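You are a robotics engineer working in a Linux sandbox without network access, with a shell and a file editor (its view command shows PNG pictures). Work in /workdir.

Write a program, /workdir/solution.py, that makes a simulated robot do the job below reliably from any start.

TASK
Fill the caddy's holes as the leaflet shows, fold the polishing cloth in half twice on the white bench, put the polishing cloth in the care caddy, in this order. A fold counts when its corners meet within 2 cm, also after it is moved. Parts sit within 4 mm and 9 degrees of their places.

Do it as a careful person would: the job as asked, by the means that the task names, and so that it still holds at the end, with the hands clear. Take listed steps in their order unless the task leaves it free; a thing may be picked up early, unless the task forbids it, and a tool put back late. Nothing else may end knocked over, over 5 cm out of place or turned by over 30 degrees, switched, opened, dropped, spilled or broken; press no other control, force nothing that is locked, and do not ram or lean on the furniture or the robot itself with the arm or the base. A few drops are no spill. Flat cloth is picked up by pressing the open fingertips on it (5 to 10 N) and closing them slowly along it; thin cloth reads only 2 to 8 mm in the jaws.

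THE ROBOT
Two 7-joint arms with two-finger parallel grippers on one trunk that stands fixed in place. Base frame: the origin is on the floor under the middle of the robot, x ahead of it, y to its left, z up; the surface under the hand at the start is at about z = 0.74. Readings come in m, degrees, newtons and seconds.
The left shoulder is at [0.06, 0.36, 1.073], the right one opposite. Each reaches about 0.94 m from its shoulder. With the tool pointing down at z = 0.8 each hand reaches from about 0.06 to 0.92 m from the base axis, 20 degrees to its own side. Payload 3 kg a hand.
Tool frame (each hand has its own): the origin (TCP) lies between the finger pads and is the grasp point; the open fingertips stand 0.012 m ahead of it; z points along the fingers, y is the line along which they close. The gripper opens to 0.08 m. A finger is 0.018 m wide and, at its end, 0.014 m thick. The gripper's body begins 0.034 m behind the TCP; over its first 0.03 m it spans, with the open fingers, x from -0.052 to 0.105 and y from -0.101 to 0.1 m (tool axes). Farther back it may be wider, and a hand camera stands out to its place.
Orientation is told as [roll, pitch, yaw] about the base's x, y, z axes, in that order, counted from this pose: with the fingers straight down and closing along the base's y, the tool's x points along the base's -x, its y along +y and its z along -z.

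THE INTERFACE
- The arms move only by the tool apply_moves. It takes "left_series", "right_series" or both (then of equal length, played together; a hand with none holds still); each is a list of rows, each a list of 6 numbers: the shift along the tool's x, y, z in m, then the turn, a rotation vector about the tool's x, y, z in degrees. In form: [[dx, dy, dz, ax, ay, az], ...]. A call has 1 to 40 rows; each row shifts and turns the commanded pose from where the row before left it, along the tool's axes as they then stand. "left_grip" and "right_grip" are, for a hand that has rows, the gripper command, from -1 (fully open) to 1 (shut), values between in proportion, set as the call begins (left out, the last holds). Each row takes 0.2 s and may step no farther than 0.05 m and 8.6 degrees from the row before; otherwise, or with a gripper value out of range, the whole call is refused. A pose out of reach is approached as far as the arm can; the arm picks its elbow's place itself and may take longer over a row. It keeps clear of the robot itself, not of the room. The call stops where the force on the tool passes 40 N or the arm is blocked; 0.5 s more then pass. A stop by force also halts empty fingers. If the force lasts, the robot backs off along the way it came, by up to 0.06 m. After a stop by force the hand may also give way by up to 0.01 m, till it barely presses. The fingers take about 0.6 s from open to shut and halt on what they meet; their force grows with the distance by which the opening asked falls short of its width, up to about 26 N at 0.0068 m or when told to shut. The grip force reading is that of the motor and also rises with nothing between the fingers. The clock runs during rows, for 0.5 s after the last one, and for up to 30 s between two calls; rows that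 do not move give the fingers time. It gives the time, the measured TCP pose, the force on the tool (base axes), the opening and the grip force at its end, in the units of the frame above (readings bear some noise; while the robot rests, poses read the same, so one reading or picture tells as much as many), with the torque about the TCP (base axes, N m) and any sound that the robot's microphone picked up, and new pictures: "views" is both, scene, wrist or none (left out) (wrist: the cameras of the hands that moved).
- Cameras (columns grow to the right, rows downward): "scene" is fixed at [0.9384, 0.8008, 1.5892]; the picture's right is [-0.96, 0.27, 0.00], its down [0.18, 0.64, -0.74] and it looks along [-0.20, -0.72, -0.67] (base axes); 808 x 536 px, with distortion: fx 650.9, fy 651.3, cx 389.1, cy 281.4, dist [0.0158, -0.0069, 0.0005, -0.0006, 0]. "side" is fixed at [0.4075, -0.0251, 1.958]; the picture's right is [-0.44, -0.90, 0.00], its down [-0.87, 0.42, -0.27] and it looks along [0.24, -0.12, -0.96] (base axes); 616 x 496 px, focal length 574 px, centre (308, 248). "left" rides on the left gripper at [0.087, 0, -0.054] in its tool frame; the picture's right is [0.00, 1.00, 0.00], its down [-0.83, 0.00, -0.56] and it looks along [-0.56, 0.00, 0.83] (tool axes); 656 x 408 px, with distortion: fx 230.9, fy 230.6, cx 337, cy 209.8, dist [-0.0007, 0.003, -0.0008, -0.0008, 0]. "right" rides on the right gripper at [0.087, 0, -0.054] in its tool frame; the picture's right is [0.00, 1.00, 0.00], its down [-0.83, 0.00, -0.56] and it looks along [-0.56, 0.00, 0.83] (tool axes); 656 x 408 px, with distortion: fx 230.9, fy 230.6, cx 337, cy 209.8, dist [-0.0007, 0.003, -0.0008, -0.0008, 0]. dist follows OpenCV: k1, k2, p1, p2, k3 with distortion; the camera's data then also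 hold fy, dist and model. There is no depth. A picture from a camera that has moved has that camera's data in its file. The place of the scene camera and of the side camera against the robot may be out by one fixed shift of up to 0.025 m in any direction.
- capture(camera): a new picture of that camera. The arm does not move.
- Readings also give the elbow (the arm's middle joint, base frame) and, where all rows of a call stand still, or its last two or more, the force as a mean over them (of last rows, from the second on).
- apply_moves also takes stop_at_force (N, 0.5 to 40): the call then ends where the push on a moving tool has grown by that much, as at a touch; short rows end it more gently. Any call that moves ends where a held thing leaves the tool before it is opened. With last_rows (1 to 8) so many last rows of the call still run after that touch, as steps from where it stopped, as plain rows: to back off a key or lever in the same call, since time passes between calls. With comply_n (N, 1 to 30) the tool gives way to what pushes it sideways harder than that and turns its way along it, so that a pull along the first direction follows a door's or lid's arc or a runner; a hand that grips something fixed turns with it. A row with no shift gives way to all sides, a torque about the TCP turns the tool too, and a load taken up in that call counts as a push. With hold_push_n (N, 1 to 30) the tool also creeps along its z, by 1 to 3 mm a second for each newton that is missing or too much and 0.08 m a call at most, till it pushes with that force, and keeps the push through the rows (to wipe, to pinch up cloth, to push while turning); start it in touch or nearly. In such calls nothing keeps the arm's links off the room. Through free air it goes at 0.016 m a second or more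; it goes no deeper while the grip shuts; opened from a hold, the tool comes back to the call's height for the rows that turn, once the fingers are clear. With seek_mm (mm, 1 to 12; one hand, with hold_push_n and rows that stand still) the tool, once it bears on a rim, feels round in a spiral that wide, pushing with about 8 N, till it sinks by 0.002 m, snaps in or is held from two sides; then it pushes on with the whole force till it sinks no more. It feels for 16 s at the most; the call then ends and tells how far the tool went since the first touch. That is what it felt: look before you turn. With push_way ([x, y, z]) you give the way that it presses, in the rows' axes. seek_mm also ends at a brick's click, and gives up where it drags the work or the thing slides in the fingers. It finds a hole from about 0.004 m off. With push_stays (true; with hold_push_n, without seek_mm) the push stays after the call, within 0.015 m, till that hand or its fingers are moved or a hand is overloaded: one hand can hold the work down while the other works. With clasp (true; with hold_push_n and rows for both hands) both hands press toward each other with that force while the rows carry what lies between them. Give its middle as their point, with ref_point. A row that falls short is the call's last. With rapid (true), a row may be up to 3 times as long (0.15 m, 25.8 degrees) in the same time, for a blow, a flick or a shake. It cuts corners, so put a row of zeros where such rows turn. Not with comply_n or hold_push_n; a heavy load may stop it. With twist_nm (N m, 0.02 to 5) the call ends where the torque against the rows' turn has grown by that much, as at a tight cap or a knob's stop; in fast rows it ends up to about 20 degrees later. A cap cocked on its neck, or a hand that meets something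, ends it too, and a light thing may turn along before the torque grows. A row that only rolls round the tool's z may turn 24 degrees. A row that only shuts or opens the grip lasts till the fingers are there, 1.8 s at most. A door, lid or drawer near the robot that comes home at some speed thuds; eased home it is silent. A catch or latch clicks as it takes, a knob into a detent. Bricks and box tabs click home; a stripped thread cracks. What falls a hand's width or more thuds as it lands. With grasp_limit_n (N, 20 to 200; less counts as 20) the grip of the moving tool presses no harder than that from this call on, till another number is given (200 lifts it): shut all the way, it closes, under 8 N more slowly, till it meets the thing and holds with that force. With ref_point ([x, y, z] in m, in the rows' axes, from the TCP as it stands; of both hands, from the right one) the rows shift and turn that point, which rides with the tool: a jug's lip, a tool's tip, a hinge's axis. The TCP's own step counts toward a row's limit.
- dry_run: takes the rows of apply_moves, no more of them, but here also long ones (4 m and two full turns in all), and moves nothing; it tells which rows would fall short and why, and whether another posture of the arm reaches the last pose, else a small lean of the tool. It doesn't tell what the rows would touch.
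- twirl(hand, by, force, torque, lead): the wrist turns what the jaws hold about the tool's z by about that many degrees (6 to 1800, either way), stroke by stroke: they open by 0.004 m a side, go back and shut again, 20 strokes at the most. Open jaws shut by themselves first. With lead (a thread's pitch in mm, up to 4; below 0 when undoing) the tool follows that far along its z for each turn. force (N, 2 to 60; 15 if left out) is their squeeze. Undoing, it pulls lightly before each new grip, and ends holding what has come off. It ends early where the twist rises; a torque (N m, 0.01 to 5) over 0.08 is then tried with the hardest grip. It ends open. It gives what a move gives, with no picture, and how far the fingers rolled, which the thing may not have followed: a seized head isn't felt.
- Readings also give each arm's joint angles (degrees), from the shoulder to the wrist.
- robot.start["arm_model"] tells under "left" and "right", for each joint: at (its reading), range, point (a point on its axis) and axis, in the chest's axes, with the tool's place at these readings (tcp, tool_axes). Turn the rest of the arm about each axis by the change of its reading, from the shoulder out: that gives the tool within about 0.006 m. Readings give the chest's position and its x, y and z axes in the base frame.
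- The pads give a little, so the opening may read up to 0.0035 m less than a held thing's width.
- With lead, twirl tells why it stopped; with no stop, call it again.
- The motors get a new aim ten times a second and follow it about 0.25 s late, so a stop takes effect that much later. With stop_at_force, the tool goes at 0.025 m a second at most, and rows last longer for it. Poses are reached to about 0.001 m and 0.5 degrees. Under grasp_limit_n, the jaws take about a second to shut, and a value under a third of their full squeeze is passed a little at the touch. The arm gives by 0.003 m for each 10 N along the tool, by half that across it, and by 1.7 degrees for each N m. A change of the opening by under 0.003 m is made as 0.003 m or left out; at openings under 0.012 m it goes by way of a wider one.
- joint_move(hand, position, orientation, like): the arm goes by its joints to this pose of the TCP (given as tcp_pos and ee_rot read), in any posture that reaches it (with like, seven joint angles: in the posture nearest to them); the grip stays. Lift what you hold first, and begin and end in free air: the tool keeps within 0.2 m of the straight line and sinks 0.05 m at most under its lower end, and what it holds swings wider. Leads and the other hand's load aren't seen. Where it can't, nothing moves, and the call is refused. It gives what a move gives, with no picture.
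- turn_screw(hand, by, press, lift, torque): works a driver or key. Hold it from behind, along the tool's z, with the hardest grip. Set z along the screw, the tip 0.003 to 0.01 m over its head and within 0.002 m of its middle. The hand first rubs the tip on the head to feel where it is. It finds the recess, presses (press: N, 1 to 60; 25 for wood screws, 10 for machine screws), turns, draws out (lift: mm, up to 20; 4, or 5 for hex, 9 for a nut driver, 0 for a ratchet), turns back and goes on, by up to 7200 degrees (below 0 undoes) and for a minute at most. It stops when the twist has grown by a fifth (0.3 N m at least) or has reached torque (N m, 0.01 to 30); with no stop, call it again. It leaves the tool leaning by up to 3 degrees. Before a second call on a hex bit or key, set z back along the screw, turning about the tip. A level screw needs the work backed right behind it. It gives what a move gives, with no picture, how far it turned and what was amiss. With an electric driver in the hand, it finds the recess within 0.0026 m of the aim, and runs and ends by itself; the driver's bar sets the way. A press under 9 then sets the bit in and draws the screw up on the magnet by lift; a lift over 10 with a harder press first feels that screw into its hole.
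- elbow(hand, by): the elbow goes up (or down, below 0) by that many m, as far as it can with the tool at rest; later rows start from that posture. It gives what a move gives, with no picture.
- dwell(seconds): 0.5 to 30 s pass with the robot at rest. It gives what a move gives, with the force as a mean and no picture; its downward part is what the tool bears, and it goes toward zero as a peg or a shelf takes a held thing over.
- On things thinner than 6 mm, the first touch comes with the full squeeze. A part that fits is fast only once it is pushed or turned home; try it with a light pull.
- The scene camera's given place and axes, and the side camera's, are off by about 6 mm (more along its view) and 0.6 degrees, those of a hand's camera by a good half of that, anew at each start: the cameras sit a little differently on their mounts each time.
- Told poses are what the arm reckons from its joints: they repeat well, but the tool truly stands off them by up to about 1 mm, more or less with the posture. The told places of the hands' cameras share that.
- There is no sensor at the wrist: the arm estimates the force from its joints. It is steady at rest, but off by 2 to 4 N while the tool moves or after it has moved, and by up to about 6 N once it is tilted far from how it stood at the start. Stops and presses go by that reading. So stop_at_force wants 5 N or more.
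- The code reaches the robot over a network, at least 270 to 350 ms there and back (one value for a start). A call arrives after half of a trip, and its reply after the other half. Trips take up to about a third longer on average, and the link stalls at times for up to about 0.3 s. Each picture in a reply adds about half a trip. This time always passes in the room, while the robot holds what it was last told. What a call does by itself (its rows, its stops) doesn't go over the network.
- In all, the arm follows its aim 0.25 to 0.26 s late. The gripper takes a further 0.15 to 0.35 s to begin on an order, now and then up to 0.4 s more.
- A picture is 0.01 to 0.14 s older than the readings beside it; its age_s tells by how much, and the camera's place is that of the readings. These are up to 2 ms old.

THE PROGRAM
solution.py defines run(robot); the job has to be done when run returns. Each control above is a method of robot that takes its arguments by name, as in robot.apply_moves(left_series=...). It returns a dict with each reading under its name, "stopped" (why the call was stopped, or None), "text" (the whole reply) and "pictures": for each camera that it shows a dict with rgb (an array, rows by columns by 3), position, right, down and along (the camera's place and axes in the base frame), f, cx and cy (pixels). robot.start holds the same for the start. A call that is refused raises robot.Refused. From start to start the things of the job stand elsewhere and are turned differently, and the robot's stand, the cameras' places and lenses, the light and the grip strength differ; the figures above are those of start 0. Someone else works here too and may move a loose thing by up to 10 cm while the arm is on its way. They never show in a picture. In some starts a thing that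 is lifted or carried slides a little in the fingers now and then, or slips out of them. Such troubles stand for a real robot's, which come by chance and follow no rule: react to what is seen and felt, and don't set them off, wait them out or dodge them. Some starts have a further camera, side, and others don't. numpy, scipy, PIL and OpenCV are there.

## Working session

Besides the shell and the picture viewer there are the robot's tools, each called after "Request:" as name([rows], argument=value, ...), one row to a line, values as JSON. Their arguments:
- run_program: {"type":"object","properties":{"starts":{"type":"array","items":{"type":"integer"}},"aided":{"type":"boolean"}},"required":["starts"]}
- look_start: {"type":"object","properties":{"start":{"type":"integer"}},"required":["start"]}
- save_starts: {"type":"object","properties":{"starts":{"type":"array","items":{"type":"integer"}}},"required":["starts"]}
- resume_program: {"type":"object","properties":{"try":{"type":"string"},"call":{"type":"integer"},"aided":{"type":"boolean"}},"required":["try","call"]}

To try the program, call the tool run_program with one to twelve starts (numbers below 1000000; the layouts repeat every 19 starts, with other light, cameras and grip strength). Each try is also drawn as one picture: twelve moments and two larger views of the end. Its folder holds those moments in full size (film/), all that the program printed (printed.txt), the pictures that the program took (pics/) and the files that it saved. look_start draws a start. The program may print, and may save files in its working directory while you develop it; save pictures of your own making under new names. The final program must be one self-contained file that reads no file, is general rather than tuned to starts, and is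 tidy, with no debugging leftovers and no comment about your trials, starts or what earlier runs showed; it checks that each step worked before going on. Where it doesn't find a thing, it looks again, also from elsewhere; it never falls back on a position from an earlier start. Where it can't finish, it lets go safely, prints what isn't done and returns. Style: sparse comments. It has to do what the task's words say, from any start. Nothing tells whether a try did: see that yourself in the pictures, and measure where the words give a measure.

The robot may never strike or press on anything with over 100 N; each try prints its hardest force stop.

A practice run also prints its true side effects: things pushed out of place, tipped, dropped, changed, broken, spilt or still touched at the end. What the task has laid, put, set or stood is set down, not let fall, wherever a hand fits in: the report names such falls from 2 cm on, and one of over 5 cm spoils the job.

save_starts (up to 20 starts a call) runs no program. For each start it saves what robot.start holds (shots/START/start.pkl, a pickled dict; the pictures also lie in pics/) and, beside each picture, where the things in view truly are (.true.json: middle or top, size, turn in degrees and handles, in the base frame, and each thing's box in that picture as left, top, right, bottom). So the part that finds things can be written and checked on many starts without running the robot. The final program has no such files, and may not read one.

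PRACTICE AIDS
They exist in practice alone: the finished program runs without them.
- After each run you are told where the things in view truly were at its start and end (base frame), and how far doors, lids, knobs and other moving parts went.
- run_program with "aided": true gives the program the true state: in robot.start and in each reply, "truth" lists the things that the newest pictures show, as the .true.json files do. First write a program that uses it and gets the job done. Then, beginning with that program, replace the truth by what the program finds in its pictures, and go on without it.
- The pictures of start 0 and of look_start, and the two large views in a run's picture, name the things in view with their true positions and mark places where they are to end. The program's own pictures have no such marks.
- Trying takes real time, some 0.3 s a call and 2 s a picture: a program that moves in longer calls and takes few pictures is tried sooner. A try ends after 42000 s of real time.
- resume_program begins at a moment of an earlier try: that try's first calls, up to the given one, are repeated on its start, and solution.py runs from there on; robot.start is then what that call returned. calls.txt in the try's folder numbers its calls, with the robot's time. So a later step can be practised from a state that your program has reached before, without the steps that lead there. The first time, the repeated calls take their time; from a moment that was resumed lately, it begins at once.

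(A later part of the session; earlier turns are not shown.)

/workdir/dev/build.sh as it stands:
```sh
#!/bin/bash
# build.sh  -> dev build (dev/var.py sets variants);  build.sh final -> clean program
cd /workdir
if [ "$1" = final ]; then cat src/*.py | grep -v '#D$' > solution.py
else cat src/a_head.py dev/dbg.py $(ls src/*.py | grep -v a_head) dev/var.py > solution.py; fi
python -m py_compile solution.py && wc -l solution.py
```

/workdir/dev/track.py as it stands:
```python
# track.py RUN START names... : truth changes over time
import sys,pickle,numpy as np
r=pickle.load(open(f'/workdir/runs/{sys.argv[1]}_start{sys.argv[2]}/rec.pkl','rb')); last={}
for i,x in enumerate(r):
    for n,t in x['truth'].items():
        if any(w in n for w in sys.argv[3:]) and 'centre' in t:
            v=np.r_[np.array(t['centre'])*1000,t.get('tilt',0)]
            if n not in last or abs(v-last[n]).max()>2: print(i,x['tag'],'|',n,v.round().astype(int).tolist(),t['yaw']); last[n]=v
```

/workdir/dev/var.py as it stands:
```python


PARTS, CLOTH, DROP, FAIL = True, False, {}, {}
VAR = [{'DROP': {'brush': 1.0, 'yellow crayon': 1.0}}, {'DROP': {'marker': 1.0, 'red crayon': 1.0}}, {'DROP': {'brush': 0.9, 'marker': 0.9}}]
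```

Request:
run_program(starts=[3100,3101,3102,3103,3104,3105,3106,3107,3108,3109,3110,3111], aided=true)

```text
start 3100: the program ran to its end; ended at 787 s after 231 calls; force stops 0; side effects: none; picture: runs/040_start3100/film.png
truly, at the start (base frame, m): care caddy middle [0.673, -0.27, 0.758], turned -90.0 degrees; polish bottle middle [0.735, -0.087, 0.798], turned 60.0 degrees; oil bottle middle [0.805, -0.095, 0.791], turned 52.0 degrees; yellow wax crayon middle [0.765, 0.021, 0.776], turned -28.0 degrees; touch-up marker middle [0.569, -0.063, 0.794], turned -78.0 degrees; red wax crayon middle [0.45, 0.027, 0.776], turned -152.0 degrees; stencil brush middle [0.652, -0.046, 0.797], turned -78.0 degrees; polishing cloth middle [0.628, 0.252, 0.74], its own corners [[0.484, 0.421, 0.741], [0.461, 0.119, 0.741], [0.763, 0.09, 0.741], [0.786, 0.391, 0.741]], 100% lying open; white bench top [0.76, 0.035, 0.74], turned -90.0 degrees; care caddy top [0.643, -0.27, 0.746], turned -90.0 degrees; marker holder middle [0.59, -0.059, 0.75], turned -78.0 degrees
truly, at the end (base frame, m): care caddy middle [0.673, -0.27, 0.758], turned -90.0 degrees; polish bottle middle [0.776, -0.171, 0.806], turned 33.0 degrees; oil bottle middle [0.776, -0.226, 0.799], turned 103.0 degrees; yellow wax crayon middle [0.777, -0.377, 0.784], turned -8.0 degrees; touch-up marker middle [0.776, -0.268, 0.796], turned 170.0 degrees; red wax crayon middle [0.776, -0.34, 0.784], turned -119.0 degrees; stencil brush middle [0.777, -0.303, 0.799], turned -51.0 degrees; polishing cloth middle [0.628, 0.252, 0.74], its own corners [[0.484, 0.421, 0.741], [0.461, 0.119, 0.741], [0.763, 0.09, 0.741], [0.786, 0.391, 0.741]], 100% lying open; white bench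 top [0.76, 0.035, 0.74], turned -90.0 degrees; care caddy top [0.644, -0.27, 0.746], turned -90.0 degrees

start 3101: the program ran to its end; ended at 610 s after 190 calls; force stops 0; side effects: none; picture: runs/040_start3101/film.png
truly, at the start (base frame, m): care caddy middle [0.667, -0.408, 0.758], turned -79.0 degrees; polish bottle middle [0.798, -0.17, 0.798], turned 131.0 degrees; oil bottle middle [0.729, -0.186, 0.791], turned -92.0 degrees; yellow wax crayon middle [0.49, -0.123, 0.776], turned 145.0 degrees; touch-up marker middle [0.587, -0.194, 0.794], turned -100.0 degrees; red wax crayon middle [0.573, -0.129, 0.776], turned -161.0 degrees; stencil brush middle [0.67, -0.209, 0.797], turned -100.0 degrees; polishing cloth middle [0.68, 0.073, 0.74], its own corners [[0.531, 0.237, 0.741], [0.517, -0.065, 0.741], [0.82, -0.084, 0.741], [0.833, 0.217, 0.741]], 100% lying open; white bench top [0.81, -0.115, 0.74], turned -90.0 degrees; care caddy top [0.638, -0.414, 0.746], turned -79.0 degrees; marker holder middle [0.608, -0.198, 0.75], turned -100.0 degrees
truly, at the end (base frame, m): care caddy middle [0.667, -0.408, 0.758], turned -79.0 degrees; polish bottle middle [0.749, -0.29, 0.806], turned 102.0 degrees; oil bottle middle [0.759, -0.346, 0.799], turned -115.0 degrees; yellow wax crayon middle [0.787, -0.494, 0.784], turned 168.0 degrees; touch-up marker middle [0.578, 0.089, 0.75], turned 14.0 degrees; red wax crayon middle [0.78, -0.457, 0.784], turned -164.0 degrees; stencil brush middle [0.773, -0.423, 0.799], turned 55.0 degrees; polishing cloth middle [0.68, 0.073, 0.74], its own corners [[0.531, 0.237, 0.741], [0.517, -0.065, 0.741], [0.82, -0.084, 0.741], [0.833, 0.217, 0.741]], 100% lying open; white bench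 top [0.81, -0.115, 0.74], turned -90.0 degrees; care caddy top [0.638, -0.414, 0.746], turned -79.0 degrees; marker holder middle [0.608, -0.198, 0.75], turned -100.0 degrees; leg foot middle [0.85, 0.52, 0.773], turned -90.0 degrees
Stopped: the marker was not found. Not done: fill the caddy's holes.

start 3102: the program ran to its end; ended at 489 s after 160 calls; force stops 0; side effects: none; picture: runs/040_start3102/film.png
truly, at the start (base frame, m): care caddy middle [0.618, -0.277, 0.758], turned -90.0 degrees; polish bottle middle [0.761, -0.083, 0.798], turned 133.0 degrees; oil bottle middle [0.808, -0.174, 0.791], turned 85.0 degrees; yellow wax crayon middle [0.691, -0.034, 0.776], turned 66.0 degrees; touch-up marker middle [0.55, -0.062, 0.794], turned -104.0 degrees; red wax crayon middle [0.674, 0.016, 0.777], turned 117.0 degrees; stencil brush middle [0.632, -0.082, 0.797], turned -104.0 degrees; polishing cloth middle [0.676, 0.149, 0.74], its own corners [[0.51, 0.296, 0.741], [0.529, -0.006, 0.741], [0.832, 0.007, 0.741], [0.814, 0.309, 0.741]], 100% lying open; white bench top [0.81, -0.015, 0.74], turned -90.0 degrees; care caddy top [0.588, -0.277, 0.746], turned -90.0 degrees; marker holder middle [0.57, -0.067, 0.75], turned -104.0 degrees; care kit leaflet middle [0.992, -0.067, 0.873], turned -91.0 degrees
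truly, at the end (base frame, m): care caddy middle [0.618, -0.277, 0.758], turned -90.0 degrees; polish bottle middle [0.72, -0.176, 0.806], turned 107.0 degrees; oil bottle middle [0.721, -0.233, 0.799], turned 122.0 degrees; yellow wax crayon middle [0.721, -0.383, 0.784], turned 132.0 degrees; touch-up marker middle [0.721, -0.274, 0.796], turned -129.0 degrees; red wax crayon middle [0.722, -0.345, 0.784], turned -123.0 degrees; stencil brush middle [0.72, -0.311, 0.799], turned -135.0 degrees; polishing cloth middle [0.676, 0.149, 0.74], its own corners [[0.51, 0.296, 0.741], [0.529, -0.001, 0.741], [0.832, 0.007, 0.741], [0.814, 0.309, 0.741]], 100% lying open; white bench top [0.81, -0.015, 0.74], turned -90.0 degrees; care caddy top [0.588, -0.277, 0.746], turned -90.0 degrees

start 3103: the program ran to its end; ended at 416 s after 143 calls; force stops 0; side effects: none; picture: runs/040_start3103/film.png
truly, at the start (base frame, m): care caddy middle [0.621, -0.385, 0.758], turned -177.0 degrees; polish bottle middle [0.683, -0.168, 0.798], turned 58.0 degrees; oil bottle middle [0.779, -0.141, 0.791], turned 28.0 degrees; yellow wax crayon middle [0.446, -0.258, 0.776], turned -115.0 degrees; touch-up marker middle [0.495, -0.168, 0.794], turned -100.0 degrees; red wax crayon middle [0.795, -0.281, 0.776], turned 128.0 degrees; stencil brush middle [0.578, -0.182, 0.797], turned -100.0 degrees; polishing cloth middle [0.634, 0.094, 0.74], its own corners [[0.47, 0.243, 0.741], [0.485, -0.059, 0.741], [0.789, -0.049, 0.741], [0.773, 0.252, 0.741]], 100% lying open; white bench top [0.76, -0.115, 0.74], turned -90.0 degrees; care caddy top [0.62, -0.356, 0.746], turned -177.0 degrees; marker holder middle [0.516, -0.171, 0.75], turned -100.0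 degrees
truly, at the end (base frame, m): care caddy middle [0.621, -0.385, 0.758], turned -177.0 degrees; polish bottle middle [0.725, -0.483, 0.806], turned 30.0 degrees; oil bottle middle [0.671, -0.485, 0.799], turned 51.0 degrees; yellow wax crayon middle [0.519, -0.493, 0.784], turned -87.0 degrees; touch-up marker middle [0.628, -0.488, 0.796], turned 159.0 degrees; red wax crayon middle [0.557, -0.492, 0.784], turned -60.0 degrees; stencil brush middle [0.593, -0.488, 0.799], turned -73.0 degrees; polishing cloth middle [0.634, 0.094, 0.74], its own corners [[0.47, 0.243, 0.741], [0.485, -0.059, 0.741], [0.789, -0.049, 0.741], [0.773, 0.252, 0.741]], 100% lying open; white bench top [0.76, -0.115, 0.74], turned -90.0 degrees; care caddy top [0.62, -0.356, 0.746], turned -177.0 degrees; leg foot middle [0.8, 0.52, 0.773], turned -90.0 degrees; leg foot middle [0.8, 0.61, 0.773], turned -90.0 degrees; marker holder middle [0.516, -0.171, 0.75], turned -100.0 degrees

start 3104: the program ran to its end; ended at 1100 s after 321 calls; force stops 0; side effects: none; picture: runs/040_start3104/film.png
truly, at the start (base frame, m): care caddy middle [0.661, -0.372, 0.758], turned 84.0 degrees; polish bottle middle [0.88, -0.255, 0.798], turned 144.0 degrees; oil bottle middle [0.804, -0.138, 0.791], turned 165.0 degrees; yellow wax crayon middle [0.605, -0.071, 0.776], turned -74.0 degrees; touch-up marker middle [0.578, -0.158, 0.794], turned -96.0 degrees; red wax crayon middle [0.504, -0.078, 0.776], turned 168.0 degrees; stencil brush middle [0.662, -0.166, 0.797], turned -96.0 degrees; polishing cloth middle [0.691, 0.116, 0.74], its own corners [[0.513, 0.248, 0.741], [0.558, -0.05, 0.741], [0.859, -0.012, 0.741], [0.814, 0.287, 0.741]], 100%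 lying open; white bench top [0.81, -0.065, 0.74], turned -90.0 degrees; care caddy top [0.69, -0.375, 0.746], turned 84.0 degrees; marker holder middle [0.599, -0.16, 0.75], turned -96.0 degrees
truly, at the end (base frame, m): care caddy middle [0.661, -0.372, 0.758], turned 84.0 degrees; polish bottle middle [0.548, -0.46, 0.806], turned 148.0 degrees; oil bottle middle [0.555, -0.404, 0.799], turned 113.0 degrees; yellow wax crayon middle [0.57, -0.253, 0.784], turned -89.0 degrees; touch-up marker middle [0.559, -0.363, 0.796], turned 50.0 degrees; red wax crayon middle [0.566, -0.292, 0.784], turned 143.0 degrees; stencil brush middle [0.563, -0.328, 0.799], turned 23.0 degrees; polishing cloth middle [0.689, 0.115, 0.74], its own corners [[0.512, 0.249, 0.741], [0.553, -0.05, 0.741], [0.855, -0.015, 0.741], [0.814, 0.285, 0.741]], 100% lying open; white bench top [0.81, -0.065, 0.74], turned -90.0 degrees; care caddy top [0.69, -0.375, 0.746], turned 84.0 degrees

start 3105: the program ran to its end; ended at 424 s after 137 calls; force stops 0; side effects: none; picture: runs/040_start3105/film.png
truly, at the start (base frame, m): care caddy middle [0.611, -0.185, 0.758], turned -104.0 degrees; polish bottle middle [0.784, 0.058, 0.798], turned -114.0 degrees; oil bottle middle [0.702, 0.076, 0.791], turned -169.0 degrees; yellow wax crayon middle [0.445, 0.161, 0.776], turned 165.0 degrees; touch-up marker middle [0.566, 0.012, 0.794], turned -86.0 degrees; red wax crayon middle [0.518, 0.066, 0.776], turned 115.0 degrees; stencil brush middle [0.649, 0.017, 0.797], turned -86.0 degrees; polishing cloth middle [0.645, 0.283, 0.74], its own corners [[0.485, 0.436, 0.741], [0.492, 0.134, 0.741], [0.796, 0.136, 0.741], [0.788, 0.438, 0.741]], 100% lying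 open; white bench top [0.76, 0.085, 0.74], turned -90.0 degrees; care caddy top [0.582, -0.178, 0.746], turned -104.0 degrees; marker holder middle [0.587, 0.013, 0.75], turned -86.0 degrees
truly, at the end (base frame, m): care caddy middle [0.611, -0.185, 0.758], turned -104.0 degrees; polish bottle middle [0.733, -0.113, 0.806], turned -164.0 degrees; oil bottle middle [0.722, -0.166, 0.799], turned 163.0 degrees; yellow wax crayon middle [0.685, -0.315, 0.784], turned -3.0 degrees; touch-up marker middle [0.712, -0.206, 0.796], turned -58.0 degrees; red wax crayon middle [0.694, -0.278, 0.784], turned 89.0 degrees; stencil brush middle [0.702, -0.243, 0.799], turned 10.0 degrees; polishing cloth middle [0.645, 0.283, 0.74], its own corners [[0.485, 0.436, 0.741], [0.492, 0.134, 0.741], [0.796, 0.136, 0.741], [0.788, 0.438, 0.741]], 100% lying open; white bench top [0.76, 0.085, 0.74], turned -90.0 degrees; care caddy top [0.582, -0.178, 0.746], turned -104.0 degrees

start 3106: the program ran to its end; ended at 318 s after 100 calls; force stops 0; side effects: none; picture: runs/040_start3106/film.png
truly, at the start (base frame, m): care caddy middle [0.601, -0.373, 0.758], turned 4.0 degrees; polish bottle middle [0.801, -0.081, 0.798], turned -130.0 degrees; oil bottle middle [0.8, -0.24, 0.791], turned -90.0 degrees; yellow wax crayon middle [0.447, -0.034, 0.776], turned -164.0 degrees; touch-up marker middle [0.523, -0.111, 0.794], turned -106.0 degrees; red wax crayon middle [0.666, -0.098, 0.776], turned 88.0 degrees; stencil brush middle [0.603, -0.135, 0.797], turned -106.0 degrees; polishing cloth middle [0.628, 0.166, 0.74], its own corners [[0.452, 0.301, 0.741], [0.493, 0.001, 0.741], [0.794, 0.036, 0.741], [0.753, 0.335, 0.741]], 100% lying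 open; white bench top [0.76, -0.065, 0.74], turned -90.0 degrees; care caddy top [0.603, -0.403, 0.746], turned 4.0 degrees; marker holder middle [0.543, -0.117, 0.75], turned -106.0 degrees
truly, at the end (base frame, m): care caddy middle [0.601, -0.373, 0.758], turned 4.0 degrees; polish bottle middle [0.497, -0.277, 0.806], turned -161.0 degrees; oil bottle middle [0.55, -0.275, 0.799], turned 180.0 degrees; yellow wax crayon middle [0.447, -0.034, 0.776], turned -164.0 degrees; touch-up marker middle [0.592, -0.27, 0.796], turned 160.0 degrees; red wax crayon middle [0.687, -0.313, 0.767], turned 17.0 degrees; stencil brush middle [0.627, -0.268, 0.799], turned -79.0 degrees; polishing cloth middle [0.628, 0.166, 0.74], its own corners [[0.452, 0.301, 0.741], [0.493, 0.001, 0.741], [0.794, 0.036, 0.741], [0.753, 0.335, 0.741]], 100% lying open; white bench top [0.76, -0.065, 0.74], turned -90.0 degrees; care caddy top [0.603, -0.403, 0.746], turned 4.0 degrees; leg foot middle [0.8, 0.57, 0.773], turned -90.0 degrees; leg foot middle [0.8, 0.66, 0.773], turned -90.0 degrees
Stopped: no way was found to grip the red crayon. Not done: fill the caddy's holes.

start 3107: the program ran to its end; ended at 607 s after 177 calls; force stops 0; side effects: none; picture: runs/040_start3107/film.png
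truly, at the start (base frame, m): care caddy middle [0.532, -0.333, 0.758], turned -84.0 degrees; polish bottle middle [0.748, -0.243, 0.798], turned -166.0 degrees; oil bottle middle [0.597, -0.123, 0.791], turned 7.0 degrees; yellow wax crayon middle [0.667, -0.088, 0.776], turned -113.0 degrees; touch-up marker middle [0.444, -0.118, 0.794], turned -108.0 degrees; red wax crayon middle [0.746, -0.127, 0.776], turned -141.0 degrees; stencil brush middle [0.524, -0.144, 0.797], turned -108.0 degrees; polishing cloth middle [0.576, 0.099, 0.74], its own corners [[0.41, 0.246, 0.741], [0.429, -0.056, 0.741], [0.732, -0.043, 0.741], [0.713, 0.259, 0.741]], 100% lying open; white bench top [0.71, -0.065, 0.74], turned -90.0 degrees; care caddy top [0.503, -0.337, 0.746], turned -84.0 degrees; marker holder middle [0.464, -0.124, 0.75], turned -108.0 degrees
truly, at the end (base frame, m): care caddy middle [0.532, -0.333, 0.758], turned -84.0 degrees; polish bottle middle [0.624, -0.222, 0.806], turned 167.0 degrees; oil bottle middle [0.63, -0.279, 0.799], turned -19.0 degrees; yellow wax crayon middle [0.667, -0.088, 0.776], turned -113.0 degrees; touch-up marker middle [0.634, -0.32, 0.796], turned 97.0 degrees; red wax crayon middle [0.746, -0.127, 0.776], turned -141.0 degrees; stencil brush middle [0.499, -0.165, 0.747], turned 71.0 degrees; polishing cloth middle [0.576, 0.099, 0.74], its own corners [[0.41, 0.245, 0.741], [0.432, -0.057, 0.741], [0.732, -0.043, 0.741], [0.713, 0.259, 0.741]], 100% lying open; white bench top [0.71, -0.065, 0.74], turned -90.0 degrees; care caddy top [0.503, -0.337, 0.746], turned -84.0 degrees; leg foot middle [0.75, 0.57, 0.773], turned -90.0 degrees; leg foot middle [0.75, 0.66, 0.773], turned -90.0 degrees; leg tube middle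 [0.7, 0.742, 0.784], turned -90.0 degrees; foot holder middle [0.795, 0.615, 0.751], turned -90.0 degrees; leg foot middle [0.84, 0.57, 0.773], turned -90.0 degrees
Stopped: no way was found to grip the brush. Not done: fill the caddy's holes.

start 3108: the program ran to its end; ended at 446 s after 144 calls; force stops 0; side effects: none; picture: runs/040_start3108/film.png
truly, at the start (base frame, m): care caddy middle [0.601, -0.304, 0.758], turned 61.0 degrees; polish bottle middle [0.65, -0.037, 0.798], turned 97.0 degrees; oil bottle middle [0.759, -0.04, 0.791], turned 121.0 degrees; yellow wax crayon middle [0.749, 0.025, 0.776], turned -169.0 degrees; touch-up marker middle [0.447, -0.072, 0.794], turned -91.0 degrees; red wax crayon middle [0.592, -0.094, 0.776], turned -167.0 degrees; stencil brush middle [0.531, -0.073, 0.797], turned -91.0 degrees; polishing cloth middle [0.576, 0.149, 0.74], its own corners [[0.41, 0.296, 0.741], [0.429, -0.006, 0.741], [0.732, 0.007, 0.741], [0.714, 0.309, 0.741]], 100% lying open; white bench top [0.71, -0.015, 0.74], turned -90.0 degrees; care caddy top [0.627, -0.318, 0.746], turned 61.0 degrees; marker holder middle [0.468, -0.072, 0.75], turned -91.0 degrees; care kit leaflet middle [0.918, -0.076, 0.873], turned -90.0 degrees
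truly, at the end (base frame, m): care caddy middle [0.601, -0.304, 0.758], turned 61.0 degrees; polish bottle middle [0.463, -0.339, 0.806], turned 71.0 degrees; oil bottle middle [0.491, -0.292, 0.799], turned 66.0 degrees; yellow wax crayon middle [0.565, -0.16, 0.784], turned -8.0 degrees; touch-up marker middle [0.51, -0.254, 0.796], turned -65.0 degrees; red wax crayon middle [0.546, -0.192, 0.784], turned -175.0 degrees; stencil brush middle [0.528, -0.223, 0.799], turned -160.0 degrees; polishing cloth middle [0.576, 0.149, 0.74], its own corners [[0.41, 0.296, 0.741], [0.429, -0.006, 0.741], [0.732, 0.007, 0.741], [0.714, 0.309, 0.741]], 100% lying open; white bench top [0.71, -0.015, 0.74], turned -90.0 degrees; care caddy top [0.627, -0.318, 0.746], turned 61.0 degrees; leg foot middle [0.75, 0.62, 0.773], turned -90.0 degrees; leg foot middle [0.75, 0.71, 0.773], turned -90.0 degrees

start 3109: the program ran to its end; ended at 473 s after 153 calls; force stops 0; side effects: none; picture: runs/040_start3109/film.png
truly, at the start (base frame, m): care caddy middle [0.47, -0.315, 0.758], turned -92.0 degrees; polish bottle middle [0.659, -0.123, 0.798], turned 7.0 degrees; oil bottle middle [0.596, -0.125, 0.791], turned -52.0 degrees; yellow wax crayon middle [0.331, -0.103, 0.776], turned 123.0 degrees; touch-up marker middle [0.438, -0.139, 0.794], turned -86.0 degrees; red wax crayon middle [0.39, -0.075, 0.776], turned -10.0 degrees; stencil brush middle [0.522, -0.133, 0.797], turned -86.0 degrees; polishing cloth middle [0.502, 0.105, 0.74], its own corners [[0.347, 0.263, 0.741], [0.344, -0.039, 0.741], [0.648, -0.047, 0.741], [0.65, 0.255, 0.741]], 100% lying open; white bench top [0.66, -0.065, 0.74], turned -90.0 degrees; care caddy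 top [0.441, -0.314, 0.746], turned -92.0 degrees; marker holder middle [0.459, -0.137, 0.75], turned -86.0 degrees
truly, at the end (base frame, m): care caddy middle [0.47, -0.315, 0.758], turned -92.0 degrees; polish bottle middle [0.576, -0.22, 0.806], turned -20.0 degrees; oil bottle middle [0.575, -0.273, 0.799], turned -77.0 degrees; yellow wax crayon middle [0.568, -0.426, 0.784], turned 82.0 degrees; touch-up marker middle [0.574, -0.317, 0.796], turned 175.0 degrees; red wax crayon middle [0.57, -0.389, 0.784], turned -6.0 degrees; stencil brush middle [0.571, -0.351, 0.799], turned -72.0 degrees; polishing cloth middle [0.502, 0.105, 0.74], its own corners [[0.347, 0.263, 0.741], [0.344, -0.039, 0.741], [0.648, -0.047, 0.741], [0.65, 0.255, 0.741]], 100% lying open; white bench top [0.66, -0.065, 0.74], turned -90.0 degrees; care caddy top [0.441, -0.313, 0.746], turned -92.0 degrees; leg foot middle [0.7, 0.57, 0.773], turned -90.0 degrees; leg foot middle [0.7, 0.66, 0.773], turned -90.0 degrees; leg foot middle [0.79, 0.57, 0.773], turned -90.0 degrees; leg tube middle [0.65, 0.742, 0.784], turned -90.0 degrees; foot holder middle [0.745, 0.615, 0.751], turned -90.0 degrees; leg foot middle [0.79, 0.66, 0.773], turned -90.0 degrees

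start 3110: the program ran to its end; ended at 533 s after 187 calls; force stops 0; side effects: none; picture: runs/040_start3110/film.png
truly, at the start (base frame, m): care caddy middle [0.63, -0.242, 0.758], turned -93.0 degrees; polish bottle middle [0.787, -0.046, 0.798], turned -41.0 degrees; oil bottle middle [0.858, -0.123, 0.791], turned -174.0 degrees; yellow wax crayon middle [0.681, 0.02, 0.776], turned -178.0 degrees; touch-up marker middle [0.619, -0.036, 0.794], turned -99.0 degrees; red wax crayon middle [0.511, -0.043, 0.776], turned 3.0 degrees; stencil brush middle [0.702, -0.049, 0.797], turned -99.0 degrees; polishing cloth middle [0.669, 0.25, 0.74], its own corners [[0.543, 0.432, 0.741], [0.489, 0.135, 0.741], [0.787, 0.075, 0.741], [0.84, 0.372, 0.741]], 100% lying open; white bench top [0.81, 0.035, 0.74], turned -90.0 degrees; care caddy top [0.601, -0.24, 0.746], turned -93.0 degrees; marker holder middle [0.64, -0.04, 0.75], turned -99.0 degrees
truly, at the end (base frame, m): care caddy middle [0.631, -0.241, 0.758], turned -92.0 degrees; polish bottle middle [0.738, -0.145, 0.806], turned -121.0 degrees; oil bottle middle [0.736, -0.201, 0.799], turned -147.0 degrees; yellow wax crayon middle [0.73, -0.352, 0.784], turned -148.0 degrees; touch-up marker middle [0.734, -0.242, 0.796], turned -59.0 degrees; red wax crayon middle [0.731, -0.315, 0.784], turned -18.0 degrees; stencil brush middle [0.731, -0.279, 0.799], turned -35.0 degrees; polishing cloth middle [0.668, 0.25, 0.74], its own corners [[0.543, 0.432, 0.741], [0.489, 0.135, 0.741], [0.786, 0.075, 0.741], [0.84, 0.372, 0.741]], 100% lying open; white bench top [0.81, 0.035, 0.74], turned -90.0 degrees; care caddy top [0.601, -0.239, 0.746], turned -92.0 degrees

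start 3111: the program ran to its end; ended at 429 s after 147 calls; force stops 0; side effects: none; picture: runs/040_start3111/film.png
truly, at the start (base frame, m): care caddy middle [0.636, -0.255, 0.758], turned -95.0 degrees; polish bottle middle [0.824, -0.193, 0.798], turned -179.0 degrees; oil bottle middle [0.699, -0.065, 0.791], turned -149.0 degrees; yellow wax crayon middle [0.592, 0.023, 0.777], turned 25.0 degrees; touch-up marker middle [0.546, -0.07, 0.794], turned -80.0 degrees; red wax crayon middle [0.841, -0.065, 0.776], turned 27.0 degrees; stencil brush middle [0.629, -0.055, 0.797], turned -80.0 degrees; polishing cloth middle [0.676, 0.149, 0.74], its own corners [[0.51, 0.296, 0.741], [0.529, -0.006, 0.741], [0.832, 0.007, 0.741], [0.814, 0.309, 0.741]], 100% lying open; white bench top [0.81, -0.015, 0.74], turned -90.0 degrees; care caddy top [0.607, -0.252, 0.746], turned -95.0 degrees; marker holder middle [0.567, -0.066, 0.75], turned -80.0 degrees
truly, at the end (base frame, m): care caddy middle [0.636, -0.255, 0.758], turned -95.0 degrees; polish bottle middle [0.748, -0.165, 0.806], turned 124.0 degrees; oil bottle middle [0.744, -0.221, 0.799], turned -172.0 degrees; yellow wax crayon middle [0.729, -0.371, 0.784], turned -33.0 degrees; touch-up marker middle [0.739, -0.26, 0.796], turned -52.0 degrees; red wax crayon middle [0.732, -0.332, 0.784], turned 108.0 degrees; stencil brush middle [0.735, -0.297, 0.799], turned 87.0 degrees; polishing cloth middle [0.676, 0.149, 0.74], its own corners [[0.51, 0.296, 0.741], [0.529, -0.006, 0.741], [0.832, 0.007, 0.741], [0.814, 0.309, 0.741]], 100% lying open; white bench top [0.81, -0.015, 0.74], turned -90.0 degrees; care caddy top [0.607, -0.252, 0.746], turned -95.0 degrees
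```

```bash
cd /workdir; python dev/rec.py 040 2>&1 | cut -c1-420 | head -60
```

```text
== 3100
   marker ma12/0/81>H D ma58/0/80>H SLIP ma88/0/19>R ma-70/0/80>H SLIP ma58/0/80>H
   red re32/0/54>H D PRESS PRESS PRESS re-70/-9/44>S re32/0/54>H
== 3101
   polish po12/0/111>H pp
   marker ma-12/0/81>H D x ma-88/0/80>S
   brush br0/0/77>H D xx PUSH xx br-88/0/77>S br0/0/77>H
== 3102
   oil oi12/0/96>H pp
   brush br0/0/77>H D PUSH br88/0/21>R br-70/0/77>H
   yellow ye0/0/51>H D ye24/0/54>H
== 3103
   marker ma12/0/81>H D ma58/0/80>H
   red re32/0/54>H D re-78/9/51>H ppppp
== 3104
   polish po24/0/113>H SLIP po0/0/110>H
   marker ma12/0/81>H D PRESS short PRESS short PRESS PRESS short PRESS PUSH ma-88/0/19>R SLIP ma-88/0/19>R ma-70/0/80>H
   brush br0/0/77>H D PRESS PRESS PRESS PUSH br58/0/77>H pp
== 3105
   brush br0/0/77>H D PUSH br-78/0/77>H
   yellow ye0/0/51>H D ye-78/9/51>H
== 3106
   marker ma-12/0/81>H D ma58/0/80>H
== 3107
   marker ma-12/0/81>H D PUSH ma88/0/19>R ma-78/0/57>S ma12/0/81>H
== 3108
   brush br-12/0/78>H D br-78/0/77>H
   yellow ye-24/0/54>H D ye88/0/51>R ye-78/0/51>H
== 3109
   marker ma-12/0/81>H D ma-88/0/80>S ma12/0/81>H
   red re-36/0/54>H D re-78/-9/51>H
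== 3110
   polish po12/0/111>H SLIP po58/-9/110>H pp
   marker ma12/0/81>H SLIP D ma12/0/81>H pp
   brush br0/0/77>H D br-78/0/77>H br0/0/77>H
== 3111
   brush br0/0/77>H D br-88/0/77>S br12/0/78>H
   yellow ye0/0/51>H D ye-78/-9/51>H
```

```bash
cd /workdir; for s in 3101 3106 3107; do echo == $s; grep -E "^#|!!" runs/040_start$s/log.txt | awk '/DROPPED/{f=1} f' | grep -v "probe\|spot\|# hole\|# hover" | cut -c1-150 | tail -32; done
```

```text
== 3101
# locate brush ([-0.8, 0.5, -0.9], 0) 1.0 0.67
# plan brush right 0 roll 0 77.0 0.049 0.046 [ 0.7732 -0.4212  0.748 ]
# held (0.0, np.float64(0.0), 0, 0.61, 0.61) brush ([0.4, 1.7, 0.2], 0) 1.0 0
# seated 414 brush ([0.1, 2.0, 0.1], 0) 1.0 0
# plan red crayon right 32 roll 0 54.5 0.049 0.043 [ 0.78   -0.4563  0.748 ]
# held (0.0, np.float64(0.0), 0, 0.69, 0.69) red crayon ([0.7, 1.7, 0.2], 0) 1.0 0
  in r [0.7815, -0.4559, 0.8027] [-0.2, -32.4, 87.5] F [1.6, 1.4, -1.0] w 0.019 441.6 J [-11, 58, -5, 71, 40, 65, -123] !! stopped in row 16 (right ha
# seated 445 red crayon ([1.1, 1.6, 0.0], 0) 1.0 0
# plan yellow crayon right 0 roll 0 51.0 0.049 0.044 [ 0.7885 -0.4927  0.748 ]
# held (0.0, np.float64(0.0), 0, 0.38, 0.38) yellow crayon ([-0.3, 0.4, 0.2], 0) 1.0 0
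  in r [0.7871, -0.4938, 0.7996] [-0.2, -0.4, 94.6] F [1.0, 0.8, -0.1] w 0.0194 473.0 J [-4, 55, -9, 76, 10, 50, -110] !! stopped in row 16 (right han
# seated 476 yellow crayon ([0.8, 0.3, 0.0], 0) 1.0 0
# place filled caddy ([-0.7, 0.1], np.float64(0.3)) 0.84
# place filled holder ([-1.1, 1.0], np.float64(0.2)) 0.93
# note not seated marker
#   up marker ([365.5, -508.1, 38.0], 90) 1.0 0.32
#   askew marker ([274.8, -652.3, 3.2], 90) -0.27 0.37
# locate marker ([365.5, -508.1, 38.0], 90) 1.0 0.32
#   up marker ([-102.5, -55.1, 44.0], 90) 1.0 0.39
#   askew marker ([258.3, -594.6, 0.8], 90) 0.0 0.47
# locate marker ([-102.5, -55.1, 44.0], 90) 1.0 0.39
#   up marker ([356.4, -499.2, 44.0], 90) 1.0 0.3
#   askew marker ([250.4, -647.9, 16.9], 90) -0.27 0.39
# locate marker ([356.4, -499.2, 44.0], 90) 1.0 0.3
#   up marker ([-102.6, -57.8, 44.0], 90) 1.0 0.4
#   askew marker ([-87.8, -20.4, 34.7], 90) -0.32 0.45
# locate marker ([-102.6, -57.8, 44.0], 90) 1.0 0.4
#   up marker ([-116.7, -109.1, 38.0], 90) 1.0 0.22
#   askew marker ([-105.6, -125.3, 43.5], 90) 0.93 0.33
# locate marker ([-116.7, -109.1, 38.0], 90) 1.0 0.22
!! crash Traceback (most recent call last):
## clock 610.1
== 3106
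# DROPPED marker [ 0.5918 -0.3462  0.8898]
#   up marker ([-112.4, 92.0, 33.0], 90) 1.0 0.3
#   askew marker ([-0.0, -0.4, -0.2], 90) 0.0 0.81
# locate marker ([-0.0, -0.4, -0.2], 90) 0.0 0.81
#   up marker ([-3.1, -1.2, 39.0], 90) 1.0 0.2
#   askew marker ([-0.0, -0.4, -0.0], 90) 0.0 0.8
# locate marker ([-0.0, -0.4, -0.0], 90) 0.0 0.8
# plan marker right 58 roll 0 80.3 0.021 0.034 [ 0.5916 -0.2715  0.748 ]
# held (0.0, np.float64(0.0), 0, 0.81, 0.81) marker ([-0.9, 0.1, -0.1], 1) 1.0 0
  in r [0.5964, -0.2755, 0.8282] [0.0, -58.0, 134.3] F [-1.3, 1.4, -0.6] w 0.0172 209.3 J [-46, 64, 53, 94, -5, 83, -127] !! stopped in row 16 (right 
# seated 212 marker ([-1.2, 0.7, 0.0], 0) 1.0 0
# plan brush right -12 roll 0 78.8 0.049 0.046 [ 0.6267 -0.2678  0.748 ]
# held (1.0, np.float64(0.0), 0, 0.62, 0.6) brush ([0.8, 0.2, -1.2], 0) 1.0 0
  in r [0.6283, -0.2679, 0.8266] [0.1, 12.0, 4.1] F [0.9, 0.0, 0.0] w 0.0143 249.4 J [2, 31, 7, 112, -3, 50, 7] !! stopped in row 17 (right hand): the
# seated 252 brush ([1.3, -0.4, 0.1], 0) 1.0 0
# plan red crayon right -36 roll 0 54.6 0.049 0.044 [ 0.6642 -0.2658  0.748 ]
# DROPPED red crayon [ 0.6492 -0.3408  0.8626]
#   up red crayon ([8.0, 3.7, 15.0], 71) 1.0 0.34
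#   askew red crayon ([-0.0, -0.3, -0.1], 71) 0.29 0.74
# locate red crayon ([-0.0, -0.3, -0.1], 71) 0.29 0.74
#   up red crayon ([7.3, 2.4, 15.0], 71) 1.0 0.3
#   askew red crayon ([-0.1, -0.1, 0.1], 71) 0.3 0.72
# locate red crayon ([-0.1, -0.1, 0.1], 71) 0.3 0.72
!! crash Traceback (most recent call last):
## clock 317.6
== 3107
#   up brush ([0.5, 11.7, 44.2], 90) 1.0 0.21
#   askew brush ([-1.0, -0.0, 0.1], 90) 0.0 0.75
# locate brush ([-1.0, -0.0, 0.1], 90) 0.0 0.75
#   up brush ([-1.4, 9.3, 44.2], 90) 1.0 0.19
#   askew brush ([-0.9, 0.0, -0.8], 90) 0.0 0.72
# locate brush ([-0.9, 0.0, -0.8], 90) 0.0 0.72
# plan brush right 75 roll 0 22.1 0.04 -0.151 [0.5549 0.0733 0.7469]
# nudge brush right [-60.0, 0.7, 0.0] [-28.0, 0.3, 0.0] True [ 0.26 -0.   -0.97]
#   up brush ([-0.5, 10.1, 44.2], 90) 1.0 0.21
#   askew brush ([-0.7, 0.6, -1.2], 90) 0.0 0.76
# locate brush ([-0.7, 0.6, -1.2], 90) 0.0 0.76
#   up brush ([0.5, 9.5, 44.2], 90) 1.0 0.22
#   askew brush ([-1.1, 0.7, -0.7], 90) 0.0 0.75
# locate brush ([-1.1, 0.7, -0.7], 90) 0.0 0.75
# plan brush right 75 roll 0 22.1 0.033 -0.151 [0.6049 0.0733 0.7469]
# nudge brush right [-40.0, -0.2, 0.0] [-52.0, -0.3, 0.0] False [ 0.26  0.   -0.97]
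#   up brush ([-0.6, 9.8, 44.2], 90) 1.0 0.24
#   askew brush ([-1.1, 0.3, -0.6], 90) 0.0 0.77
# locate brush ([-1.1, 0.3, -0.6], 90) 0.0 0.77
#   up brush ([-1.7, -43.5, 44.2], 90) 1.0 0.21
#   askew brush ([-0.9, 0.2, -0.3], 90) 0.0 0.75
# locate brush ([-0.9, 0.2, -0.3], 90) 0.0 0.75
# plan brush right 75 roll 0 22.1 0.041 -0.151 [0.6049 0.0733 0.7469]
  carry brush r [0.4957, -0.1962, 0.825] [0.2, 15.3, 131.0] F [1.9, -1.1, -0.4] w 0.0 561.1 J [11, 15, 8, 143, -46, 23, -69] !! stopped in row 10 (rig
#   up brush ([-2.9, 2.1, 44.2], 90) 1.0 0.31
#   askew brush ([-0.4, 0.6, -0.1], 90) 0.0 0.77
# locate brush ([-0.4, 0.6, -0.1], 90) 0.0 0.77
#   up brush ([-8.3, 3.1, 44.2], 90) 1.0 0.26
#   askew brush ([-0.8, 0.5, -0.1], 90) 0.0 0.76
# locate brush ([-0.8, 0.5, -0.1], 90) 0.0 0.76
!! crash Traceback (most recent call last):
## clock 606.4
```

```bash
cd /workdir; grep -E "^#|!!|marker" runs/040_start3101/log.txt | awk '/DROPPED marker/{f=1} f' | cut -c1-200 | head -44; echo; grep -E "^#|!!" runs/040_start3107/log.txt | awk '/DROPPED brush/{f=1} f' | grep -v "  up \|  askew" | cut -c1-240 | head -30; python dev/track.py 040 3107 brush | cut -c1-160 | tail -20
```

```text
# DROPPED marker [ 0.6814 -0.3799  0.8898]
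  up marker r [0.6817, -0.3805, 0.9694] [-4.7, 35.9, -59.2] F [3.3, 2.8, -0.9] w 0.0341 136.6 J [-11, 36, 2, 82, 22, 91, 43]  
  up marker r [0.6815, -0.3808, 0.9996] [-4.7, 35.9, -59.2] F [0.9, 1.5, -0.9] w 0.0341 137.8 J [-11, 34, 2, 80, 22, 94, 44]  
  search marker r [0.6501, -0.3418, 0.9802] [0.2, 5.1, -50.1] F [-0.3, 1.6, -1.1] w 0.0799 141.2 J [0, 14, 0, 113, 5, 56, 48]  
  search marker r [0.6432, -0.412, 0.9801] [0.1, 5.1, 40.0] F [-0.2, -1.1, -0.8] w 0.0799 145.4 J [-9, 14, 5, 114, -6, 56, -41]  
  search marker r [0.7137, -0.4194, 0.9808] [0.1, 5.1, 129.9] F [3.0, 0.9, -0.6] w 0.0799 149.6 J [-18, 23, 15, 103, -12, 52, -127]  
#   up marker ([116.6, -111.2, 33.0], 90) 1.0 0.3
#   askew marker ([-0.6, 0.7, -0.7], 90) 0.0 0.83
# locate marker ([-0.6, 0.7, -0.7], 90) 0.0 0.83
  search marker r [0.6082, -0.4132, 0.9388] [0.2, 5.0, -49.9] F [1.7, 2.2, -1.7] w 0.0799 159.3 J [-2, 12, -5, 123, 6, 48, 39]  
  search marker r [0.6021, -0.4826, 0.9407] [-0.1, 5.1, 39.9] F [0.4, 0.2, -2.8] w 0.0799 163.5 J [-11, 12, 0, 122, -5, 48, -48]  
  search marker r [0.6725, -0.4896, 0.94] [0.0, 5.1, 129.9] F [1.8, -0.4, -0.8] w 0.0799 167.7 J [-22, 20, 11, 113, -10, 44, -134]  
#   up marker ([-3.3, 4.8, 39.0], 90) 1.0 0.27
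#   askew marker ([-0.4, 0.7, -0.1], 90) 0.0 0.8
# locate marker ([-0.4, 0.7, -0.1], 90) 0.0 0.8
# no reach right -78
# plan marker right -88 roll 0 80.1 0.048 -0.055 [0.5902 0.03   0.74  ]
  hover marker r [0.6577, -0.4782, 0.8946] [-0.1, -2.2, 123.2] F [0.1, 2.3, 0.3] w 0.0341 174.4 J [-23, 24, 12, 113, -5, 45, -132]  
# hover marker ([-0.8, 1.4, -1.8], 90) 0.0 0.61
  down marker r [0.6582, -0.479, 0.7598] [-0.1, -2.1, 123.2] F [1.6, 1.4, -0.4] w 0.0341 180.8 J [-21, 40, 9, 110, -9, 31, -130]  
  down marker r [0.6584, -0.479, 0.76] [0.4, -2.0, 123.2] F [0.5, 2.3, -1.4] w 0.0168 182.2 J [-20, 40, 9, 110, -9, 32, -129]  
  carry marker r [0.6577, -0.4789, 0.7948] [0.4, -2.0, 123.2] F [0.0, 0.9, -1.2] w 0.0168 183.7 J [-21, 36, 10, 112, -8, 35, -130]  
  carry marker r [0.5851, 0.0328, 0.8791] [-6.0, 88.0, 145.3] F [2.3, -1.9, 0.5] w 0.0168 191.6 J [56, 44, -2, 104, -94, 84, -32]  
# held (1.0, np.float64(0.0), 0, 0.44, 0.41) marker ([-0.0, -0.2, -0.9], 1) 1.0 0
  in r [0.5862, 0.0323, 0.821] [8.8, 87.8, 160.3] F [0.4, -1.9, 1.5] w 0.0168 198.2 J [56, 52, -2, 99, -94, 83, -29] !! stopped in row 10 (right hand): the force on the tool changed by as much as was 
# probe 0 0 1.0
  up marker r [0.5863, 0.0323, 0.8208] [9.3, 87.8, 160.8] F [0.5, -1.8, 0.5] w 0.0338 199.6 J [56, 52, -2, 99, -94, 83, -29]  
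  up marker r [0.5855, 0.0315, 0.9094] [10.0, 87.7, 161.6] F [0.7, -0.7, 1.3] w 0.0338 201.2 J [56, 40, -2, 106, -94, 83, -34]  
  search marker r [0.5585, 0.0689, 0.9806] [0.3, 5.0, -50.3] F [-0.3, 1.3, -0.6] w 0.0799 209.6 J [46, 24, -8, 100, 10, 57, 84]  
  search marker r [0.5524, -0.002, 0.9802] [0.2, 5.5, 40.1] F [0.4, 1.4, -1.1] w 0.0799 213.8 J [34, 18, 3, 106, -1, 61, -3]  
  search marker r [0.6225, -0.0084, 0.9804] [-0.5, 5.3, 130.1] F [-0.5, 2.1, 0.7] w 0.0799 218.0 J [22, 25, 13, 99, -13, 56, -90]  
# seated 218 marker ([176.3, -417.1, 7.0], 0) 1.0 0
# plan brush right 0 roll 0 77.0 0.049 0.046 [ 0.7731 -0.4215  0.748 ]
# hover brush ([-0.7, 0.7, 0.1], 0) 1.0 0.53
# spot [-75.0, 0.0, 60.0] 2
# DROPPED brush [ 0.6952 -0.4001  0.885 ]
#   up brush ([3.0, -10.0, 44.2], 90) 1.0 0.26
#   askew brush ([0.0, 0.7, -1.2], 90) 0.0 0.76
# locate brush ([0.0, 0.7, -1.2], 90) 0.0 0.76
#   up brush ([1.5, -7.5, 44.2], 90) 1.0 0.22
#   askew brush ([0.0, 0.8, -0.6], 90) 0.0 0.73
# locate brush ([0.0, 0.8, -0.6], 90) 0.0 0.73
# no reach right -78
# no reach right -70

# DROPPED brush [ 0.5582 -0.3204  0.885 ]
# locate brush ([-1.0, -0.0, 0.1], 90) 0.0 0.75
# locate brush ([-0.9, 0.0, -0.8], 90) 0.0 0.72
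# plan brush right 75 roll 0 22.1 0.04 -0.151 [0.5549 0.0733 0.7469]
# nudge brush right [-60.0, 0.7, 0.0] [-28.0, 0.3, 0.0] True [ 0.26 -0.   -0.97]
# locate brush ([-0.7, 0.6, -1.2], 90) 0.0 0.76
# locate brush ([-1.1, 0.7, -0.7], 90) 0.0 0.75
# plan brush right 75 roll 0 22.1 0.033 -0.151 [0.6049 0.0733 0.7469]
# nudge brush right [-40.0, -0.2, 0.0] [-52.0, -0.3, 0.0] False [ 0.26  0.   -0.97]
# locate brush ([-1.1, 0.3, -0.6], 90) 0.0 0.77
# locate brush ([-0.9, 0.2, -0.3], 90) 0.0 0.75
# plan brush right 75 roll 0 22.1 0.041 -0.151 [0.6049 0.0733 0.7469]
# hover brush ([-1.1, 0.9, -0.9], 90) 0.0 0.65
  carry brush r [0.4957, -0.1962, 0.825] [0.2, 15.3, 131.0] F [1.9, -1.1, -0.4] w 0.0 561.1 J [11, 15, 8, 143, -46, 23, -69] !! stopped in row 10 (right hand): the held thing left the tool; the commanded pose is now the measured one 
# locate brush ([-0.4, 0.6, -0.1], 90) 0.0 0.77
# locate brush ([-0.8, 0.5, -0.1], 90) 0.0 0.76
!! crash Traceback (most recent call last):
## clock 606.4
0 start | stencil brush [524, -144, 797, 0] -108.0
45 up brush | stencil brush [559, -271, 753, 90] -179.0
52 search brush | stencil brush [542, -271, 753, 90] 179.0
58 search brush | stencil brush [498, -271, 753, 90] -179.0
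65 carry brush | stencil brush [500, -164, 747, 90] 71.0
```

```bash
cd /workdir; printf '\n\nPARTS, CLOTH, DROP, FAIL = True, True, {}, {}\nVAR = [{}]\n' > dev/var.py; dev/build.sh; time python dev/case.py 040:3106:red:1 040:3107:brush:9 040:3101:marker:2 040:3104:marker:1 2>&1 | cut -c1-200
```

```text
1622 solution.py
040:3106:red:1 32 [0.687, -0.313, 0.767] 71 local [ 0.055 -0.091] holder [0.543, -0.117, 0.75] [  0.543  -0.117 -16.   ]
    #   up red crayon ([7.5, 2.4, 15.0], 71) 1.0 0.3
    #   askew red crayon ([-0.1, 0.1, -0.1], 71) 0.31 0.72
    # locate red crayon ([-0.1, 0.1, -0.1], 71) 0.31 0.72
    nudge False
040:3107:brush:9 70 [0.499, -0.165, 0.747] 90 local [-0.013  0.17 ] holder [0.464, -0.124, 0.75] [  0.464  -0.124 -18.   ]
    #   up brush ([-3.2, 0.0, 44.2], 90) 1.0 0.26
    #   askew brush ([-0.8, 0.5, -0.1], 90) 0.0 0.76
    # locate brush ([-0.8, 0.5, -0.1], 90) 0.0 0.76
    nudge False
040:3101:marker:2 23 [0.59, 0.031, 0.789] 0 local [0.009 0.445] holder [0.608, -0.198, 0.75] [  0.608  -0.198 -10.   ]
    #   up marker ([-0.9, 0.2, -1.0], 0) 1.0 0.51
    #   askew marker ([-0.9, 0.1, -0.9], 0) 1.0 0.51
    # locate marker ([-0.9, 0.2, -1.0], 0) 1.0 0.51
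    # plan marker right 12 roll 0 81.8 0.049 0.044 [ 0.7656 -0.3858  0.748 ]
    p [0.5891 0.0312 0.8218]
040:3104:marker:1 23 [0.613, -0.387, 0.755] 90 local [0.045 0.02 ] holder [0.599, -0.16, 0.75] [ 0.599 -0.16  -6.   ]
    #   up marker ([-97.9, 39.6, 39.0], 90) 1.0 0.31
    #   askew marker ([0.0, -1.0, 0.4], 90) 0.0 0.65
    # locate marker ([0.0, -1.0, 0.4], 90) 0.0 0.65
    # plan marker right -88 roll 0 19.7 0.039 -0.151 [0.5605 0.11   0.749 ]
    # nudge marker right [18.1, -8.4, -0.0] [25.4, -11.8, -0.0] True [-0.26 -0.   -0.97]
    nudge True
real	0m30.227s
user	0m31.032s
sys	0m0.383s
```

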